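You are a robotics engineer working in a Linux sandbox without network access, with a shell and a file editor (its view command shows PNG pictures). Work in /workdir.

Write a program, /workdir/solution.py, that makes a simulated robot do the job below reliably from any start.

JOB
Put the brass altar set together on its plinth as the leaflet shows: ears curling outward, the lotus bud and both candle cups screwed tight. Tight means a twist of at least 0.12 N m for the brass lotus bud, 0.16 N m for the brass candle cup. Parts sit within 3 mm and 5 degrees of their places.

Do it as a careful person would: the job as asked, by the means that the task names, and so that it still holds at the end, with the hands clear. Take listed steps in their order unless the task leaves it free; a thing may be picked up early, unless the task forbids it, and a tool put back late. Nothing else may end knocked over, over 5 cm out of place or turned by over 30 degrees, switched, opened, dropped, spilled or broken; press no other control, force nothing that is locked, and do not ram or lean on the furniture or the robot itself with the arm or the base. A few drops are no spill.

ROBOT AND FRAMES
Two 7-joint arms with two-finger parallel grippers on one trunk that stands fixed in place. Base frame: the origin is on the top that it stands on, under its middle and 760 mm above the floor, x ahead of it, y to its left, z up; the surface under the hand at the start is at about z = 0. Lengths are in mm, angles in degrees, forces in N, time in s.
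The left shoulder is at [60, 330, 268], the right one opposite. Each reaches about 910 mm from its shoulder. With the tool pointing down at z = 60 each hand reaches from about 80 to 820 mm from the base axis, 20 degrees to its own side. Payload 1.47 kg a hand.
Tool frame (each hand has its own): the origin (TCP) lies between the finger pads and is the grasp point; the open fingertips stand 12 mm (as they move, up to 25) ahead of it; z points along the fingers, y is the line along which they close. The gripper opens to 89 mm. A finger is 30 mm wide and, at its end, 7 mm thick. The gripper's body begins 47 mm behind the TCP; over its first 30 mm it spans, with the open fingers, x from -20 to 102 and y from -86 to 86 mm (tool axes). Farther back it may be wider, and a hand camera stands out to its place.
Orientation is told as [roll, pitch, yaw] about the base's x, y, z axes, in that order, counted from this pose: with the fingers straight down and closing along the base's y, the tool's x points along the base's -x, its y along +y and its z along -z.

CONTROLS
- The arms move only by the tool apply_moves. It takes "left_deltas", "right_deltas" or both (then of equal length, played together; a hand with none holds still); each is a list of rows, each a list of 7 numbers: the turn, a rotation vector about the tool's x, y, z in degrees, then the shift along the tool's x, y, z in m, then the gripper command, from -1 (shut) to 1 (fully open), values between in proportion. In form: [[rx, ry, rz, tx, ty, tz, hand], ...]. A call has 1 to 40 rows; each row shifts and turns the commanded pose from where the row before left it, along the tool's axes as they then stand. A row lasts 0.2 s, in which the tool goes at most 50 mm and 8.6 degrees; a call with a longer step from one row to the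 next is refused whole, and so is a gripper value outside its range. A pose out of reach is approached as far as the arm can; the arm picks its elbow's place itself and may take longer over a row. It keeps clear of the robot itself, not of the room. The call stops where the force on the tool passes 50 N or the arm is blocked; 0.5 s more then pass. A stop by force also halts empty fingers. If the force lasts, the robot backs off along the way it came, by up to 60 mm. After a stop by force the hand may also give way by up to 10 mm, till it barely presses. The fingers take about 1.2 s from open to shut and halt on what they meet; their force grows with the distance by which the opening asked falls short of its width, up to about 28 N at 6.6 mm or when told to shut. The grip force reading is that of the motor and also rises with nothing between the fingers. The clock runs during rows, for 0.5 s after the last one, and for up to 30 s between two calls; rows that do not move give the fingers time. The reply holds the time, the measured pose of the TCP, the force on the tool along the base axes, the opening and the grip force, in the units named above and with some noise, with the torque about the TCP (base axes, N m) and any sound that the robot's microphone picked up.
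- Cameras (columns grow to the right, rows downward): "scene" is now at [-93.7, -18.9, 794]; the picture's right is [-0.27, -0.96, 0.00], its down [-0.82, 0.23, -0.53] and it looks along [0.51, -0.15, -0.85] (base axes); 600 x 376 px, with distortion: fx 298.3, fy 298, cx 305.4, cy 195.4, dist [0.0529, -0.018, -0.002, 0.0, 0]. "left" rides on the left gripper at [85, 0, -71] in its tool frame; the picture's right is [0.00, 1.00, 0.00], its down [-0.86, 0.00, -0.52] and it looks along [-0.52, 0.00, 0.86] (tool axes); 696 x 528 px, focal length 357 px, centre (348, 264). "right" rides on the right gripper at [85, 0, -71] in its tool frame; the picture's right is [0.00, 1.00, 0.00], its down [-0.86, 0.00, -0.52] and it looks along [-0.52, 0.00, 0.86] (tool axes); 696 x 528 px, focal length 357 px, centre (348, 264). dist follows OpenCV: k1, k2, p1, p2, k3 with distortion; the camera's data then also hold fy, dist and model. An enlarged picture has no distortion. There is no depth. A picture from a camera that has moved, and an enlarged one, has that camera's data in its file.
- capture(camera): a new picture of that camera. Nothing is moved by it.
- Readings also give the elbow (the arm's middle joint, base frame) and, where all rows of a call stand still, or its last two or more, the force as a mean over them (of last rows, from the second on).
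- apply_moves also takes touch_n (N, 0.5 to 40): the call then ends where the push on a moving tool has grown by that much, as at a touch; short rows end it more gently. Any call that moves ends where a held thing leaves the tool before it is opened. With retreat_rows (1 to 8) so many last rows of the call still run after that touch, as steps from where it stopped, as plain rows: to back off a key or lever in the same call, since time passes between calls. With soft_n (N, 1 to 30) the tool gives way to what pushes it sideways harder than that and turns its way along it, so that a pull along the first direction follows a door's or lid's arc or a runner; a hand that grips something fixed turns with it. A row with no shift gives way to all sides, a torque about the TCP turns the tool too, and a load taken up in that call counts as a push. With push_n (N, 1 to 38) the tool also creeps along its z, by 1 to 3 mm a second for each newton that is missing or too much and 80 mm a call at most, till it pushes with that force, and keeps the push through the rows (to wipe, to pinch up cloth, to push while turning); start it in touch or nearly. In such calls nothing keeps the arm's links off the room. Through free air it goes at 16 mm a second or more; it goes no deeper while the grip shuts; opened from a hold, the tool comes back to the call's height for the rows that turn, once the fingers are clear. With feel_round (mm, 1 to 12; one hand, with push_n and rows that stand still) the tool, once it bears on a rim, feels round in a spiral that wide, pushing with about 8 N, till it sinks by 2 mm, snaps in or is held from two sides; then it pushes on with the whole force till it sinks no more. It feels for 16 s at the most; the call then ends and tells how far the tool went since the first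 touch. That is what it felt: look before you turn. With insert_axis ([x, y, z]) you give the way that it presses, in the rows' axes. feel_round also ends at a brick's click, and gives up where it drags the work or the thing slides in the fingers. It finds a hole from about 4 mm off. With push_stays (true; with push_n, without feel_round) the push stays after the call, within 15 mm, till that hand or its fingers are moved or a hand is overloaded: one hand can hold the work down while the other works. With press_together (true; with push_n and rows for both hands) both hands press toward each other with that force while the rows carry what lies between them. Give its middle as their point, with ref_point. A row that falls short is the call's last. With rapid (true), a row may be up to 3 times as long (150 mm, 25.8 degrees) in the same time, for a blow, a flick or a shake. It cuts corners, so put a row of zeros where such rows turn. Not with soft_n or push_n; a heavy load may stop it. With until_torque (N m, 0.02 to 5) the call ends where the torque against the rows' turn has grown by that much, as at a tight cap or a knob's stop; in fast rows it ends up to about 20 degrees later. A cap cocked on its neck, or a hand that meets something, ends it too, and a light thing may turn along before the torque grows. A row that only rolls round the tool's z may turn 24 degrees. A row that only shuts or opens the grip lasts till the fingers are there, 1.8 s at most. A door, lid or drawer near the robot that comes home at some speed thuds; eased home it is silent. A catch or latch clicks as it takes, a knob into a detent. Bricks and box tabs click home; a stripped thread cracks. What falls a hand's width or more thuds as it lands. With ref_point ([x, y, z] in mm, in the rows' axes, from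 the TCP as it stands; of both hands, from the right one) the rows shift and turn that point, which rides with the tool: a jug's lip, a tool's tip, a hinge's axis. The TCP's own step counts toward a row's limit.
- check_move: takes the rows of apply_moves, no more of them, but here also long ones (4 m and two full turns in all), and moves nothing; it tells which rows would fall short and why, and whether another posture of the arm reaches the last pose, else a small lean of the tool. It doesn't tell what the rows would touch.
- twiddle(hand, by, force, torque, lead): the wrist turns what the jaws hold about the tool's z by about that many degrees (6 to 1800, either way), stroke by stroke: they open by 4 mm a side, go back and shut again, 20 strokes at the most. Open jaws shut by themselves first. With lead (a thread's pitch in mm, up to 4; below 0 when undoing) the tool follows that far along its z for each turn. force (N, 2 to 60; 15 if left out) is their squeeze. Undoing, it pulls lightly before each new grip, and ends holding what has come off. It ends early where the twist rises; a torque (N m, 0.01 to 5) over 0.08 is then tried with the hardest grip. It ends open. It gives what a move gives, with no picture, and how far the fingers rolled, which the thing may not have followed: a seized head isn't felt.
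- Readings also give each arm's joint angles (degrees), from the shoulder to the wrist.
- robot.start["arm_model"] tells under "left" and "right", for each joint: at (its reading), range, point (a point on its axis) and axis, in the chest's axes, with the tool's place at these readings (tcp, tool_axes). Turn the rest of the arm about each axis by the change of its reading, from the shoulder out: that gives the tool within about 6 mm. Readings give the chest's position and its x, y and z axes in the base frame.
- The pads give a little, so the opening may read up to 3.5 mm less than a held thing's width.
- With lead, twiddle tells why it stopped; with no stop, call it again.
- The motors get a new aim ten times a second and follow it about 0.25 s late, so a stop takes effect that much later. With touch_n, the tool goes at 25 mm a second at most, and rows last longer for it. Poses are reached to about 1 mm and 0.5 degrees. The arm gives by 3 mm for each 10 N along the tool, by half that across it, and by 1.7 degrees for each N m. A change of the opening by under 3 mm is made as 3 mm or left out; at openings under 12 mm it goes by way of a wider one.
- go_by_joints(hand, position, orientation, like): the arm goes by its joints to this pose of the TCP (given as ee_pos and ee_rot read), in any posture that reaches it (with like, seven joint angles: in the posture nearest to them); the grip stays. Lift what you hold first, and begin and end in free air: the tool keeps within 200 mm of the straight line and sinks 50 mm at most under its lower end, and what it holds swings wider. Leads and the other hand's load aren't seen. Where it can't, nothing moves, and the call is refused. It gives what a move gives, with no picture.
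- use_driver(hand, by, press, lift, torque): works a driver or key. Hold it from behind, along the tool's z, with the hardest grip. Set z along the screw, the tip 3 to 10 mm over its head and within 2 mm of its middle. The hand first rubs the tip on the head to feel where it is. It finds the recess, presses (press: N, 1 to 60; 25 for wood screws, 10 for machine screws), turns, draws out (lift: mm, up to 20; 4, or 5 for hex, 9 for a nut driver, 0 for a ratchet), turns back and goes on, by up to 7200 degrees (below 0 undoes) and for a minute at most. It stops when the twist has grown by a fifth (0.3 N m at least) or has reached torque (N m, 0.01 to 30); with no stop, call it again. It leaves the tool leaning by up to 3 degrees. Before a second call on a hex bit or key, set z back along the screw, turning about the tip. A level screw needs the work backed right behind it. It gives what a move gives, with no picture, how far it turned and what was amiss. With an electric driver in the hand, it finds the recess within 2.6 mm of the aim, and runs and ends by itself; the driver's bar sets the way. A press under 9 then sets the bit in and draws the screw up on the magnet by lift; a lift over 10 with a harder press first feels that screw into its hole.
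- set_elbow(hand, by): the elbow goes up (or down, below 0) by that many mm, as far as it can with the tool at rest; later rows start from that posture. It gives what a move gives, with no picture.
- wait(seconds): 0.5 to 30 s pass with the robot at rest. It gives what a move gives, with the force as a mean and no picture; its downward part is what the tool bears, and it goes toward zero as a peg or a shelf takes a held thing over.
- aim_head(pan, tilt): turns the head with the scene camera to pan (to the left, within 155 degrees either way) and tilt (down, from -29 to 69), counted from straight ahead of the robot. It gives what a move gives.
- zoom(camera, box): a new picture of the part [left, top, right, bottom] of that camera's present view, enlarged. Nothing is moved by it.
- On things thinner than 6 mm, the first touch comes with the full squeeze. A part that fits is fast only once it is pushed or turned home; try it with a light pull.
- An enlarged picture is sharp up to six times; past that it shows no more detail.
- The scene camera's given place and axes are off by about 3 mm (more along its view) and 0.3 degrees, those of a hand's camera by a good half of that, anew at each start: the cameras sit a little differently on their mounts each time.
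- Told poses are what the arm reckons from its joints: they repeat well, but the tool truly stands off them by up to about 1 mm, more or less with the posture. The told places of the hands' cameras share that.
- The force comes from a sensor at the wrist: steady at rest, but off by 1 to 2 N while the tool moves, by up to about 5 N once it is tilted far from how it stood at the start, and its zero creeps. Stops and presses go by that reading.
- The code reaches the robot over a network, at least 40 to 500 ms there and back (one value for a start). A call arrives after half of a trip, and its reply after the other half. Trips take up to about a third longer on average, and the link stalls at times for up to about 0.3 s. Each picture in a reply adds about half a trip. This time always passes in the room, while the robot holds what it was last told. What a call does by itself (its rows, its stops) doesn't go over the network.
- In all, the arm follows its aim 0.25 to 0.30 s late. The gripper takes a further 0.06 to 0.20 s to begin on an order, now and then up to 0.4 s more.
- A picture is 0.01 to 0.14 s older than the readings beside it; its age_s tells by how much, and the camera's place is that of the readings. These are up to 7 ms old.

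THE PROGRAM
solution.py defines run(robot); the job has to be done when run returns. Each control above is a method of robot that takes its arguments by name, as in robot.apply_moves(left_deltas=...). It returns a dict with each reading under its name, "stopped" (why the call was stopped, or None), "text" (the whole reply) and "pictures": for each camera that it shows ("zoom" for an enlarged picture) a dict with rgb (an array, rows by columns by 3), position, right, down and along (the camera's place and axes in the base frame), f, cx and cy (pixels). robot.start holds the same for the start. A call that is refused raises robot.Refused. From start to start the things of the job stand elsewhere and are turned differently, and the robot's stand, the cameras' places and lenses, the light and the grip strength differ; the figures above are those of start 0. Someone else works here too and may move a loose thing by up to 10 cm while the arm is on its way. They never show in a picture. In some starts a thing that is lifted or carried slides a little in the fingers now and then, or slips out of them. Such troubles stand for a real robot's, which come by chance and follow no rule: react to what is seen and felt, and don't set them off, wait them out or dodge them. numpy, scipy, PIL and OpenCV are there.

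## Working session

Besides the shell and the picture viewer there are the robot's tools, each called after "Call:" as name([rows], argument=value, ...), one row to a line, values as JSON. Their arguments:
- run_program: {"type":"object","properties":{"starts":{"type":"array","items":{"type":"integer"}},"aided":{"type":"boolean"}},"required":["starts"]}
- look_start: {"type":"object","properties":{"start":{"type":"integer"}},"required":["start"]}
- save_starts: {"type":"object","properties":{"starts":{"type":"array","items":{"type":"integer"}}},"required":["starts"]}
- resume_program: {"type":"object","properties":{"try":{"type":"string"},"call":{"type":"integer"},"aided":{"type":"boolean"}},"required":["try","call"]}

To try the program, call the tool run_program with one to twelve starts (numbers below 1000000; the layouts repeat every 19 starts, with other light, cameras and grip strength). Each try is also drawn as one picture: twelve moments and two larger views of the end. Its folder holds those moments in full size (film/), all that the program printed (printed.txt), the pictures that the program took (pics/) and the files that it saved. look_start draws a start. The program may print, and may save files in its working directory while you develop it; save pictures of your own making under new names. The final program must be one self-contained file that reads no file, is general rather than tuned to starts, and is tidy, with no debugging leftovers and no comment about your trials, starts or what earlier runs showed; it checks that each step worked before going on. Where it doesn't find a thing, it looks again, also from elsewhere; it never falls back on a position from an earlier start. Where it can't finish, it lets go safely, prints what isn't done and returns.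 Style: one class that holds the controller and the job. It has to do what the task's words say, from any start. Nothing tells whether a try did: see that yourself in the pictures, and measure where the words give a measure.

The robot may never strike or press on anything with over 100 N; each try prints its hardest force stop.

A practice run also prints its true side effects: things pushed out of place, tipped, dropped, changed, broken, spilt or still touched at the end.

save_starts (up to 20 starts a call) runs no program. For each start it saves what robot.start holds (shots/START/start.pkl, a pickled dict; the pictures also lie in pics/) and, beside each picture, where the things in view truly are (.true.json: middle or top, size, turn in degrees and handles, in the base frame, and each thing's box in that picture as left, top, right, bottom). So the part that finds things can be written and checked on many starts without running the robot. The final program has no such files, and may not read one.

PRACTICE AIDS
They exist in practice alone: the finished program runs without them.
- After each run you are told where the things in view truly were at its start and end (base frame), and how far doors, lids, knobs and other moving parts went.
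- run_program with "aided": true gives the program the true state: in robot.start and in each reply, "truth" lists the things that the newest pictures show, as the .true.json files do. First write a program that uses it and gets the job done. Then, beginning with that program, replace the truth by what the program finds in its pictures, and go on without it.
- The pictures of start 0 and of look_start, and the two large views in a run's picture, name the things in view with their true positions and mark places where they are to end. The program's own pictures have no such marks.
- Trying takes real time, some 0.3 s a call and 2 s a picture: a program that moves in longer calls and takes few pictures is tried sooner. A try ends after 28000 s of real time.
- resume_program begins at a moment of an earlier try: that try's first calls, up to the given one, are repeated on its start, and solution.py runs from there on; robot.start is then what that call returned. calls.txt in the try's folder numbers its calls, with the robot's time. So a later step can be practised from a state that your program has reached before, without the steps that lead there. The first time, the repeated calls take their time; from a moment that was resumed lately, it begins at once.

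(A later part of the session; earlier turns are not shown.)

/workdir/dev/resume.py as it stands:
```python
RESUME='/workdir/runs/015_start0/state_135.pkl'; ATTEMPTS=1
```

```bash
cd /workdir; wc -l src/*.py dev/tail.py dev/resume.py; cat build.sh; cat src/p1_geometry.py
```

```text
  203 src/p1_geometry.py
  391 src/p2_vision.py
  102 src/p3_motion.py
  719 src/p4_job.py
   81 dev/tail.py
    1 dev/resume.py
 1497 total
#!/bin/sh
cd /workdir; cat src/p1_geometry.py src/p2_vision.py src/p3_motion.py src/p4_job.py > solution.py
for t in "$@"; do cat dev/$t.py >> solution.py; done
python3 -c "import solution" && wc -l solution.py
"""Puts the brass altar set together on its plinth, in the order of the leaflet.

Every thing is modelled as a union of convex pieces. The hand cameras find the things by
their silhouettes and measure them by their edges. Lengths are in mm, angles in degrees,
forces in N; poses are 4 x 4 matrices in the base frame.
"""
from contextlib import suppress
from functools import lru_cache
from itertools import product
from types import SimpleNamespace as Record

import cv2
import numpy as np
from numpy.linalg import inv, norm
from scipy import ndimage
from scipy.spatial import ConvexHull
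from scipy.spatial.transform import Rotation


# ---------------------------------------------------------------- poses

def shift(x, y, z):
    pose = np.eye(4)
    pose[:3, 3] = x, y, z
    return pose


def turn(x, y, z):
    """The pose that turns by a rotation vector."""
    pose = np.eye(4)
    pose[:3, :3] = cv2.Rodrigues(np.radians([x, y, z]))[0]
    return pose


def twist(six):
    return shift(*six[:3]) @ turn(*six[3:])


def turn_of(pose):
    return Rotation.from_matrix(pose[..., :3, :3]).as_rotvec(degrees=True)


def moved(pose, points):
    return np.asarray(points, float) @ pose[:3, :3].T + pose[:3, 3]


def raised(pose, by):
    return shift(0, 0, by) @ pose


def unit(vectors):
    return vectors / np.maximum(norm(vectors, axis=-1, keepdims=True), 1e-9)


def heading(vector):
    return np.degrees(np.arctan2(vector[..., 1], vector[..., 0]))


def tilt_of(pose):
    return np.degrees(np.arccos(np.clip(pose[2, 2], -1, 1)))


def tool_pose(at, yaw, lean=0):
    """Fingers down, the camera looking toward yaw; a lean points the fingers that way too."""
    return shift(*at) @ turn(0, 0, yaw) @ turn(0, 180 - lean, 0)


# ---------------------------------------------------------------- shapes

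def ring(radius, z, x=0):
    angle = np.linspace(0, 2 * np.pi, 40, endpoint=False)
    return np.c_[x + radius * np.cos(angle), radius * np.sin(angle), np.full(len(angle), z)]


def oblong(half_x, half_y, z, x=0):
    return np.array([(x + a * half_x, b * half_y, z) for a, b in ((1, 1), (-1, 1), (-1, -1), (1, -1))], float)


def lathe(*profile):
    return [np.vstack([ring(*a), ring(*b)]) for a, b in zip(profile, profile[1:]) if b[1] > a[1]]


def box(x, y, z):
    return [np.array(list(product(x, y, z)), float)]


def plate(half, *outline):
    return [np.array([(x, y, z) for x, z in outline for y in (-half, half)], float)]


def solid(material, pieces, rims=()):
    """A union of convex pieces; rims are the edges of dark hollows in its upper faces."""
    planes = [np.unique(ConvexHull(piece).equations.round(5), axis=0) for piece in pieces]
    points = np.vstack(pieces)
    middle = (points.min(0) + points.max(0)) / 2
    return Record(material=material, pieces=pieces, rims=rims, points=points, middle=middle,
                  radius=norm(points - middle, axis=1).max(), planes=np.vstack(planes),
                  first_planes=np.cumsum([0] + [len(p) for p in planes[:-1]]))


SHAPES = {
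    'plinth': solid('rosewood', box((-165, 165), (-50, 50), (0, 32)),
                    [ring(28.9, 32, -120), ring(28.9, 32, 120), oblong(28.9, 22.9, 32)]),
    'block': solid('wood', box((-60, 60), (-25, 25), (0, 22))),
    'candlestick': solid('brass', lathe(
        (28, 0), (28, 10.7), (17.8, 19), (10, 28), (8, 46.6), (15, 54.6), (15, 64.4), (8, 73), (8, 96.9),
        (12, 101.7), (12, 105.8), (2.9, 105.8), (2.9, 122.8))),
    'censer': solid('brass', lathe(
        (19, 10), (17, 17), (31, 30), (42.3, 40.3), (46, 50.6), (43.55, 62.9), (29.2, 76.1), (29.25, 92.7))
        + box((-28.1, 28.1), (-22.1, 22.1), (0, 10)) + box((-64.9, 64.9), (-6.75, 6.75), (45.3, 64.9)),
        [oblong(5.6, 3.6, 64.9, -56.6), oblong(5.6, 3.6, 64.9, 56.6)]),
    'ear': solid('brass', plate(3, (-4, 0), (4, 0), (5, 1), (5, 16), (-5, 16), (-5, 1))
                 + plate(3, (-6.9, 16), (6.9, 16), (6.9, 46.5), (-4.6, 53))
                 + plate(3, (-4.6, 53), (6.9, 46.5), (16, 61.8), (8.5, 72.7))
                 + plate(3, (8.5, 72.7), (16, 61.8), (27.5, 63), (29.3, 68.5), (28.5, 72), (21, 76.2), (17, 76.2))),
    'lid': solid('brass', lathe(
        (25.4, 0), (25.4, 7), (29.15, 7), (29.15, 15.3), (27.4, 21.3), (19.7, 28.5), (10, 32.8), (2.9, 34),
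        (2.8, 44.5))),
    'bud': solid('brass', lathe((10, 0), (9.9, 3), (8.5, 6), (12.45, 12.9), (12.45, 23.1), (7.9, 32.2), (1, 39.1))),
    'pan': solid('brass', lathe((14, 0), (29.15, 5.1), (29.15, 15.1))),
    'cup': solid('brass', lathe((11, 0), (11, 4), (8, 8.2), (9, 15.1), (13, 20), (13, 40.1))),
}

# The turns in which a thing can lie at rest on a level top.
RESTS = {
    'plinth': [(0, 0, 0)],
    'block': [(0, 0, 0)],
    'candlestick': [(0, 0, 0), (99.5, 0, 0)],
    'censer': [(0, 0, 0), (65, 0, 0), (110, 0, 0), (180, 0, 0)],
    'ear': [(90, 0, 0), (-90, 0, 0)],
    'lid': [(0, 0, 0), (137, 0, 0)],
    'bud': [(0, 0, 0), (90, 0, 0)],
    'pan': [(0, 0, 0), (180, 0, 0)],
    'cup': [(0, 0, 0), (83, 0, 0), (180, 0, 0)],
}
ROUND = ('candlestick', 'lid', 'bud', 'pan', 'cup')


def look_alikes(kind):
    """The kinds that only a close look tells from this one."""
    return next((group for group in (('lid', 'pan'), ('bud', 'cup')) if kind in group), (kind,))


def thing_of(kind, pose):
    return Record(kind=kind, shape=SHAPES[kind], pose=pose)


def middle_of(thing):
    return moved(thing.pose, thing.shape.middle)


def resting(kind, rest, yaw, at):
    """The pose of a thing that rests on the level at[2] with its middle over at."""
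    shape = SHAPES[kind]
    pose = turn(0, 0, yaw) @ turn(*rest) @ shift(*-shape.middle)
    return shift(at[0], at[1], at[2] - moved(pose, shape.points)[:, 2].min()) @ pose


def fingertip(opening):
    """How far the fingertips stand ahead of the TCP; they swing on links."""
    return np.sqrt(55 ** 2 - (opening / 2 - 9) ** 2) - 29.5


@lru_cache(maxsize=None)
def hand_shape(opening):
    """The gripper with its camera, in the tool frame."""
    half, tip = opening / 2, fingertip(opening)
    elbow_y, elbow_z = np.interp(opening, (0, 25, 89), (54, 65, 87)), np.interp(opening, (0, 25, 89), (-39, -43, -66))
    link = [(x, y, z) for x in (-8, 8) for y, z in (
        (half + 16, tip - 42), (half + 12, tip - 53), (elbow_y, elbow_z + 2), (elbow_y - 8, elbow_z - 14))]
    strut = [(x, y, z) for x in (-15, 15) for y, z in ((half + 5, tip - 42), (half + 18, tip - 42), (13, -76), (27, -76))]
    finger = (box((-16, 16), (half, half + 6.5), (tip - 42, tip - 1))
              + box((-9, 9), (half + 6, half + 14), (tip - 46, tip - 7)) + [np.array(link), np.array(strut)])
    body = (box((-26, 26), (-52, 52), (-100, -47)) + box((-38, 38), (-50, 50), (-185, -100))
            + box((-56, -26), (-18, 18), (-120, -81)) + box((38, 80), (-6, 6), (-125, -88))
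            + box((74, 112), (-14, 14), (-98, -60)) + lathe((46, -295), (46, -185)))
    fingers = finger + [piece * (1, -1, 1) for piece in finger]
    return Record(fingers=solid('hand', fingers), skin=np.vstack([skin_of(piece) for piece in fingers + body]))


def skin_of(piece):
    """Points along the lines between the corners of a convex piece."""
    spacing = max(7, np.ptp(piece, axis=0).min() / 4)
    lines = [np.linspace(a, b, int(norm(a - b) / spacing) + 2) for i, a in enumerate(piece) for b in piece[:i]]
    points = np.vstack([piece] + lines)
    first = np.unique((points / spacing).round(), axis=0, return_index=True)[1]
    return np.vstack([piece, points[first]])


def first_hit(thing, eye, points):
    """Where the rays from eye through points first meet a thing: 1 at the point, inf for a miss."""
    local = inv(thing.pose)
    eye, shape = moved(local, eye), thing.shape
    rays = moved(local, points) - eye
    hits = np.full(len(rays), np.inf)
    near = norm(np.cross(unit(rays), shape.middle - eye), axis=1) < shape.radius
    if near.any():
        slope = rays[near] @ shape.planes[:, :3].T + 1e-12
        at = -(shape.planes[:, :3] @ eye + shape.planes[:, 3]) / slope
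        enter = np.maximum.reduceat(np.where(slope < 0, at, 0), shape.first_planes, axis=1)
        leave = np.minimum.reduceat(np.where(slope > 0, at, np.inf), shape.first_planes, axis=1)
        hits[near] = np.where(enter < leave, enter, np.inf).min(1)
    return hits
```

```bash
cd /workdir; cat src/p2_vision.py
```

```text
# ---------------------------------------------------------------- pictures

def camera_pose(picture):
    pose = shift(*picture['position'])
    pose[:3, :3] = Rotation.from_matrix(np.transpose([picture[k] for k in ('right', 'down', 'along')])).as_matrix()
    return pose


def view_of(picture, correction):
    told = camera_pose(picture)
    return Record(told=told, pose=told @ correction, f=picture['f'],
                  centre=np.array([picture['cx'], picture['cy']]) - 0.5,
                  rgb=cv2.GaussianBlur(np.asarray(picture['rgb'], np.float32), (0, 0), 0.8))


def project(view, points):
    local = moved(inv(view.pose), points)
    return view.centre + view.f * local[..., :2] / np.maximum(local[..., 2:], 1)


def inside(view, pixels, margin=0):
    return ((pixels >= margin) & (pixels <= np.array(view.rgb.shape[1::-1]) - 1 - margin)).all(-1)


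def sample(image, pixels):
    return cv2.remap(np.asarray(image, np.float32), pixels.astype(np.float32), None, cv2.INTER_LINEAR)


def fill(image, pixels, value=1):
    hull = cv2.convexHull(np.round(np.clip(pixels, -2000, 2000) * 8).astype(np.int32))
    cv2.fillConvexPoly(image, hull, value, shift=3)


def silhouette(view, things, grow=0):
    mask = np.zeros(view.rgb.shape[:2], np.uint8)
    for thing in things:
        for piece in thing.shape.pieces:
            fill(mask, project(view, moved(thing.pose, piece)))
    return cv2.dilate(mask, np.ones((2 * grow + 1, 2 * grow + 1), np.uint8)) > 0


def tones(rgb):
    """Redness, yellowness and brightness, as logarithms."""
    red, green, blue = np.moveaxis(np.log(rgb + 6), -1, 0)
    return red - green, green - blue, (red + green + blue) / 3


def table_tone(views):
    """The commonest pale colour in these views: the table under this light and camera."""
    red, yellow, bright = tones(np.vstack([view.rgb[::4, ::4].reshape(-1, 3) for view in views]))
    pale = bright > np.median(bright) - 0.4
    green, warm = (yellow - red)[pale], (yellow + red)[pale]
    level = np.percentile(green, 75)
    for _ in range(5):
        near = abs(green - level) < 0.03
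        level = np.median(green[near])
    return (np.median(warm[near]) - level) / 2, (np.median(warm[near]) + level) / 2


def materials(view, table):
    """Masks of what each pixel is made of."""
    red, yellow, bright = tones(view.rgb)
    red, yellow = red - table[0], yellow - table[1]
    bare = (abs(cv2.blur(yellow - red, (3, 3))) < 0.045) & (abs(yellow + red) < 0.25)
    bare &= bright > np.percentile(bright, 75) - 0.8
    brass = (yellow > 0.36) & (red > 0.26 * yellow) & (yellow - red > 0.17)
    brass |= ndimage.binary_dilation(brass, np.ones((3, 3))) & (yellow > 0.22) & (yellow - red > 0.1)
    wood = (red > 0.17) & (yellow > 0.17) & (abs(yellow - red) < 0.15)
    return {'table': ndimage.binary_opening(bare, np.ones((5, 5))),
            'brass': ndimage.binary_fill_holes(brass) & ~ndimage.binary_opening(bare, np.ones((9, 9))),
            'wood': ndimage.binary_opening(wood, np.ones((3, 3))),
            'rosewood': (red - yellow > 0.14) & (red > 0.17) & (yellow < 0.2)}


# ---------------------------------------------------------------- measuring by edges

def along_loop(view, loop, spacing):
    """Points along a closed line, with the picture's normals that point out of it."""
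    pixels = project(view, loop)
    sides = np.roll(pixels, -1, 0) - pixels
    ends = np.r_[0, np.cumsum(norm(sides, axis=1))]
    at = np.arange(spacing / 2, ends[-1], spacing)
    side = np.searchsorted(ends, at) - 1
    share = ((at - ends[side]) / np.diff(ends)[side])[:, None]
    normals = sides[:, ::-1] * (1, -1)
    return (loop[side] * (1 - share) + np.roll(loop, -1, 0)[side] * share,
            unit(normals[side]) * np.sign((normals * pixels).sum()))


def outline(view, thing, others):
    """The visible edges of a thing: points, normals in the picture, and which are rims."""
    eye, shape = view.pose[:3, 3], thing.shape
    spacing = max(3, view.f / norm(middle_of(thing) - eye) * min(shape.radius / 30, 2))
    loops = [moved(thing.pose, piece) for piece in shape.pieces]
    loops = [p[cv2.convexHull(project(view, p).astype(np.float32), returnPoints=False)[:, 0]] for p in loops]
    rims = [moved(thing.pose, rim) for rim in shape.rims] if tilt_of(thing.pose) < 30 else []
    lines = [along_loop(view, loop, spacing) for loop in loops + rims]
    points, normals = (np.vstack(part) for part in zip(*lines))
    rim = np.concatenate([np.full(len(line[0]), i >= len(loops)) for i, line in enumerate(lines)])
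    keep = inside(view, project(view, points), 6)
    if shape.material != 'brass':
        keep &= moved(inv(thing.pose), points)[:, 2] > shape.points[:, 2].max() - 0.1
    out = normals @ view.pose[:3, :2].T
    for step in (0.2, 1.0):
        keep[keep] = rim[keep] | np.isinf(first_hit(thing, eye, (points + step * out)[keep]))
    keep[keep & rim] = first_hit(thing, eye, points[keep & rim]) > 0.99
    for other in others:
        beyond = first_hit(other, eye, (points + 1.2 * out)[keep])
        before = first_hit(other, eye, (points - 0.8 * out)[keep])
        alike = other.shape.material == shape.material
        keep[keep] = (before > 0.995) & np.where(alike & ~rim[keep], np.isinf(beyond), beyond > 0.995)
    return points[keep], normals[keep], rim[keep]


def edges(view, thing, others, reach):
    """Searches a view for the thing's edges within reach of where they should be.

    Gives the model's points, the normals of the planes through the camera and the edges
    found, each point's distance from its plane, and whether an edge was found at all.
    """
    points, normals, rim = outline(view, thing, others)
    if not len(points):
        return points, points, np.zeros(0), np.zeros(0, bool)
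    eye = view.pose[:3, 3]
    span = max(reach * view.f / norm(points.mean(0) - eye), 2.5)
    step = max(span / 14, 0.7)
    offsets = np.arange(-int(span / step) - 5, int(span / step) + 6) * step
    pixels = project(view, points)
    lines = pixels[:, None] + offsets[:, None] * normals[:, None]
    across = normals[:, None, ::-1] * (1, -1) * max(step, 1.2)
    limit = np.array(view.rgb.shape[1::-1]) - 1
    colours = sum(sample(view.rgb, np.clip(lines + k * across, 0, limit)) for k in (-1, 0, 1)) / 3
    slope = norm(colours[:, 5:-3] - colours[:, 3:-5], axis=-1)
    red, yellow, bright = tones(colours)
    tone = {'brass': yellow, 'rosewood': red - yellow, 'wood': red}[thing.shape.material]
    tone = np.where(rim[:, None], -bright, tone)
    score = slope * np.clip((tone[:, :-8] - tone[:, 8:] - 0.03) * 4, 0, 1)
    row, best = np.arange(len(points)), score[:, 1:-1].argmax(1) + 1
    low, peak, high = (slope[row, best + k] for k in (-1, 0, 1))
    between = np.clip((low - high) / np.minimum(2 * (low - 2 * peak + high), -1e-3), -1, 1)
    found = (pixels + (offsets[best + 4] + between * step)[:, None] * normals - view.centre) / view.f
    planes = unit(np.c_[normals, -(normals * found).sum(1)]) @ view.pose[:3, :3].T
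    return points, planes, ((points - eye) * planes).sum(1), score[row, best] > 1.5


def leverage(points, planes, frame):
    """How the distances from the planes change with a small twist in a frame."""
    planes = planes @ frame[:3, :3]
    return np.c_[planes, np.radians(np.cross(moved(inv(frame), points), planes))]


def robust_step(slopes, gaps, weights, sofar, spread, scale):
    """The change of parameters that closes the gaps, with outliers played down."""
    step = np.zeros(len(spread))
    for width in scale * np.array([4, 3, 2, 1.5, 1, 1, 1]):
        weighted = slopes.T * weights / (1 + ((gaps + slopes @ step) / width) ** 2) ** 2
        step = np.linalg.solve(weighted @ slopes + np.diag(spread ** -2.0), -weighted @ gaps - sofar / spread ** 2)
    return step


def fit(thing, views, others, spread, frame=None, reaches=(6, 4, 2, 1, 1)):
    """Fits a thing's pose to its edges; spread is how far each of its six freedoms may be off.

    Gives the pose, the share of the visible outline that lies on an edge, and how many
    points of the outline are visible.
    """
    frame = shift(*middle_of(thing)) if frame is None else frame
    trial, total = thing_of(thing.kind, thing.pose), np.zeros(7)
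    spread = np.r_[spread, 0.1]  # the seventh freedom swells the outline, as blur and glare do
    for reach in reaches:
        seen = [edges(view, trial, others + view.blinds + view.held, reach) for view in views]
        points, planes, gaps, found = (np.concatenate(part) for part in zip(*seen))
        if found.sum() < 8:
            return Record(pose=thing.pose, match=0.0, count=len(found), swell=0)
        slopes = np.c_[leverage(points, planes, frame @ twist(total[:6])), np.ones(len(gaps))]
        step = robust_step(slopes, gaps + total[6], found * 3000 / max(found.sum(), 100), total, spread, reach / 4)
        total += step
        trial.pose = frame @ twist(total[:6]) @ inv(frame) @ thing.pose
    tolerance = 0.3 + 0.5 * norm(middle_of(trial) - views[0].pose[:3, 3]) / views[0].f
    close = abs(gaps + slopes[:, :6] @ step[:6]) < tolerance
    return Record(pose=trial.pose, match=np.mean(found & close), count=len(found), swell=total[6])


def fit_camera(views, things):
    """Finds how a camera sits off its told place, from views of the same standing things."""
    spread = np.r_[3, 3, 3, 0.3, 0.3, 0.3, np.tile([9, 9, 0.15, 0.02, 0.02, 5], len(things)),
                   np.tile([0.25, 0.25, 0.25, 0.02, 0.02, 0.02], len(views))]
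    total = np.zeros((len(spread) // 6, 6))
    starts = [(shift(*middle_of(thing)), thing.pose) for thing in things]
    for reach in (8, 5, 3, 2, 1, 1):
        rows = []
        for (i, thing), (j, view) in product(enumerate(things, 1), enumerate(views, 1 + len(things))):
            others = [other for other in things if other is not thing] + view.blinds
            points, planes, gaps, found = edges(view, thing, others, reach)
            slopes = np.zeros((len(points), len(total), 6))
            slopes[:, i] = leverage(points, planes, starts[i - 1][0])
            slopes[:, 0] = slopes[:, j] = -leverage(points, planes, view.pose)
            rows.append((slopes.reshape(-1, total.size), gaps, found * 8.0))
        total += robust_step(*map(np.concatenate, zip(*rows)), total.ravel(), spread, reach / 3).reshape(-1, 6)
        for thing, (frame, pose), six in zip(things, starts, total[1:]):
            thing.pose = frame @ twist(six) @ inv(frame) @ pose
        for view, six in zip(views, total[1 + len(things):]):
            view.pose = view.told @ twist(total[0]) @ twist(six)
    return twist(total[0])


# ---------------------------------------------------------------- finding things

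CELL = 2.0
CORNER = np.array([-400.0, -1200.0])
CELLS = (1000, 800)


def cell_of(points):
    return (np.asarray(points)[..., :2] - CORNER) / CELL


def level_grid(z, every=1):
    """The points of the map at a height, as rows along y by columns along x."""
    y, x = np.mgrid[:CELLS[0]:every, :CELLS[1]:every] * CELL
    return np.dstack([x + CORNER[0], y + CORNER[1], np.full(x.shape, z)])


def shadow(view, kind, pose):
    """The cells of the table that a thing hides from a camera, and the corner of that patch."""
    eye, shape = view.pose[:3, 3], SHAPES[kind]
    points = moved(pose, shape.points)
    cells = cell_of(eye + (points - eye) * eye[2] / np.maximum(eye[2] - points[:, 2:], eye[2] / 4))
    corner = np.floor(cells.min(0)).astype(int)
    size = np.ceil(cells.max(0)).astype(int) - corner + 1
    patch = np.zeros(size[::-1] * 4, np.uint8)
    for part in np.split(cells - corner, np.cumsum([len(piece) for piece in shape.pieces[:-1]])):
        fill(patch, part * 4 + 1.5, 255)
    return cv2.resize(patch, size, interpolation=cv2.INTER_AREA) / np.float32(255), corner


def cut(image, corner, size):
    return cv2.getRectSubPix(image, tuple(map(int, size)), tuple(map(float, corner + (np.array(size) - 1) / 2)))


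def slide(views, maps, kind, pose, reach):
    """Slides a thing over the table to where its silhouettes cover the most evidence."""
    cells = int(reach / CELL)
    gains = 0
    for view, evidence in zip(views, maps):
        patch, corner = shadow(view, kind, pose)
        window = cut(evidence, corner - cells, np.array(patch.shape[::-1]) + 2 * cells)
        gains = gains + cv2.matchTemplate(window, patch, cv2.TM_CCORR)
    row, column = np.unravel_index(gains.argmax(), gains.shape)
    return gains.max(), shift((column - cells) * CELL, (row - cells) * CELL, 0) @ pose


def yaws_of(kind, rest):
    if kind in ROUND and rest[0] % 180 == 0:
        return [0]
    whole = 180 if rest[0] % 180 == 0 else 360
    return np.linspace(0, whole, int(np.radians(whole) * SHAPES[kind].radius / 8), endpoint=False)


def best_guess(views, maps, kinds, at, reach):
    """The kind and resting pose that explain the most of the evidence near a place."""
    options = []
    for kind, rest in ((kind, rest) for kind in kinds for rest in RESTS[kind]):
        shadows = [shadow(view, kind, resting(kind, rest, 0, at)) for view in views]
        margin = int((reach + SHAPES[kind].radius / 2) / CELL)
        there = sum((cut(evidence, corner - margin, np.array(patch.shape[::-1]) + 2 * margin) > 0).sum()
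                    for evidence, (patch, corner) in zip(maps, shadows))
        area = sum(patch.sum() for patch, _ in shadows)
        if there > 0.35 * area:
            options.append((area, kind, rest))
    best = Record(gain=0)
    for area, kind, rest in sorted(options, reverse=True):
        if area < best.gain:
            break
        poses = (resting(kind, rest, yaw, at) for yaw in yaws_of(kind, rest))
        pose = max((slide(views[:3], maps[:3], kind, pose, reach) for pose in poses), key=lambda found: found[0])[1]
        pivot = shift(*moved(pose, SHAPES[kind].middle))
        poses = (pivot @ turn(0, 0, k * 150 / SHAPES[kind].radius) @ inv(pivot) @ pose for k in (0, -1, 1, -2, 2))
        gain, pose = max((slide(views, maps, kind, pose, 10) for pose in poses), key=lambda found: found[0])
        shadows = [shadow(view, kind, pose) for view in views]
        seen = sum((patch * (cut(evidence, corner, patch.shape[::-1]) != 0)).sum()
                   for evidence, (patch, corner) in zip(maps, shadows))
        if gain > max(best.gain, 0.55 * seen) and seen > 0.45 * area:
            best = Record(gain=gain, thing=thing_of(kind, pose))
    return best


def evidence_for(view, material, known):
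    """Per pixel: above 0 for unexplained material, below 0 for anything else, 0 where nothing is seen."""
    masks = view.materials
    picture = np.select([masks[material], masks['table'], masks['brass']], [1, -1, 0], -0.8)
    picture[view.blind | silhouette(view, [thing for thing in known if thing.shape.material == material], 3)] = 0
    return picture.astype(np.float32)


def detect(views, known, wanted, ground):
    """Finds the wanted things, all of one material, where the known ones explain nothing."""
    groups, found, tried = [look_alikes(kind) for kind in wanted], [], set()
    pixels = [project(view, level_grid(0)) for view in views]
    levels = [[project(view, level_grid(z, 2)) for view in views] for z in (8, 38)]
    while groups:
        pictures = [evidence_for(view, SHAPES[wanted[0]].material, known + found) for view in views]
        maps = [sample(picture, at) for picture, at in zip(pictures, pixels)]
        spots = False
        for level in levels:
            votes = np.array([sample(picture, at) for picture, at in zip(pictures, level)])
            ayes = (votes > 0.5).sum(0)
            spots = spots | (ayes >= min(2, len(views))) & (ayes > 0.45 * (votes != 0).sum(0)) & (votes.min(0) > -0.95)
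        kinds, guesses = sorted(set(sum(groups, ()))), []
        for rows, columns in ndimage.find_objects(ndimage.label(spots)[0]):
            ends = (columns.start, rows.start), (columns.stop, rows.stop)
            low, high = (np.array(ends) - 0.5) * 2 * CELL + CORNER
            if ends in tried or (high - low).max() < 0.4 * min(SHAPES[kind].radius for kind in kinds):
                continue
            shares = [np.mean(cut(evidence, cell_of(low).round() - 8, (high - low) / CELL + 16) != 0) for evidence in maps]
            use = [i for i in np.argsort(shares)[::-1][:5] if shares[i] > 0.5 * max(shares)]
            at = (low + high) / 2
            guess = best_guess([views[i] for i in use], [maps[i] for i in use], kinds, (*at, ground(at)),
                               (high - low).max() / 2 + 12)
            if guess.gain:
                guesses.append(guess)
            else:
                tried.add(ends)
        fresh = []
        for guess in sorted(guesses, key=lambda g: -g.gain):
            apart = all(norm(middle_of(guess.thing) - middle_of(other)) > other.shape.radius + 25 for other in fresh)
            if apart and look_alikes(guess.thing.kind) in groups:
                groups.remove(look_alikes(guess.thing.kind))
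                fresh.append(guess.thing)
        if not fresh:
            break
        found += fresh
    return found


def resting_spread(thing):
    """How far a resting thing may be off in x, y, z and turned about them."""
    upright = abs(thing.pose[2, 2]) > 0.98
    if upright:
        return 8, 8, 0.2, 0.1, 0.1, 0.01 if thing.kind in ROUND else 6
    return 8, 8, 0.4, 2, 2, 15


def identify(views, guess, others, level):
    """Tells a thing from its look-alikes and finds how it rests, from close views."""
    results = []
    at = (*middle_of(guess)[:2], level)
    for kind in look_alikes(guess.kind):
        for rest in RESTS[kind]:
            if len(look_alikes(kind)) == 1:
                poses = [guess.pose] * (rest == RESTS[kind][0])
            else:
                poses = [resting(kind, rest, yaw, at) for yaw in yaws_of(kind, rest)[::2]]
            for pose in poses:
                trial = thing_of(kind, pose)
                result = fit(trial, views, others, resting_spread(trial), reaches=(9, 7, 5, 3, 2, 1, 1))
                results.append(Record(kind=kind, **vars(result)))
    return max(results, key=lambda result: result.match)


def support(views, thing, others):
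    """The share of a thing's visible silhouette that has its colour; None where little is visible."""
    agree = visible = whole = 0
    for view in views:
        mask = silhouette(view, [thing])
        whole = max(whole, shadow(view, thing.kind, thing.pose)[0].sum() * (CELL * view.f / view.pose[2, 3]) ** 2 / 2)
        if mask.any():
            mask &= ~view.blind & ~silhouette(view, [other for other in others if other.shape.material == 'brass'])
            own = view.materials[thing.shape.material]
            bare = view.materials['table'] | view.materials['rosewood'] | view.materials['wood']
            agree += (mask & own).sum()
            visible += (mask & (own | bare)).sum()
    return agree / visible if visible > 0.3 * whole else None


def carve(views, things):
    """A map of how high unknown things may stand: space seen against the bare table is free."""
    marks = []
    for view in views:
        free = view.materials['table'] | silhouette(view, things, 9)
        marks.append(np.where(view.blind, 0, np.where(ndimage.binary_closing(free, np.ones((5, 5))) | free, -9, 1)))
    heights = unknown = 0
    for z in range(0, 300, 10):
        votes = np.array([sample(mark, project(view, level_grid(z, 4))) for view, mark in zip(views, marks)])
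        solid_here = votes.min(0) > -4
        if z == 0:
            unknown = solid_here & (votes.max(0) > 0.5)
        heights = np.where(unknown & solid_here & ((heights == z) | ((votes > 0.5).sum(0) > 2)), z + 10, heights)
    return np.roll(np.kron(heights, np.ones((4, 4))), (-2, -2), (0, 1)).astype(np.float32)
```

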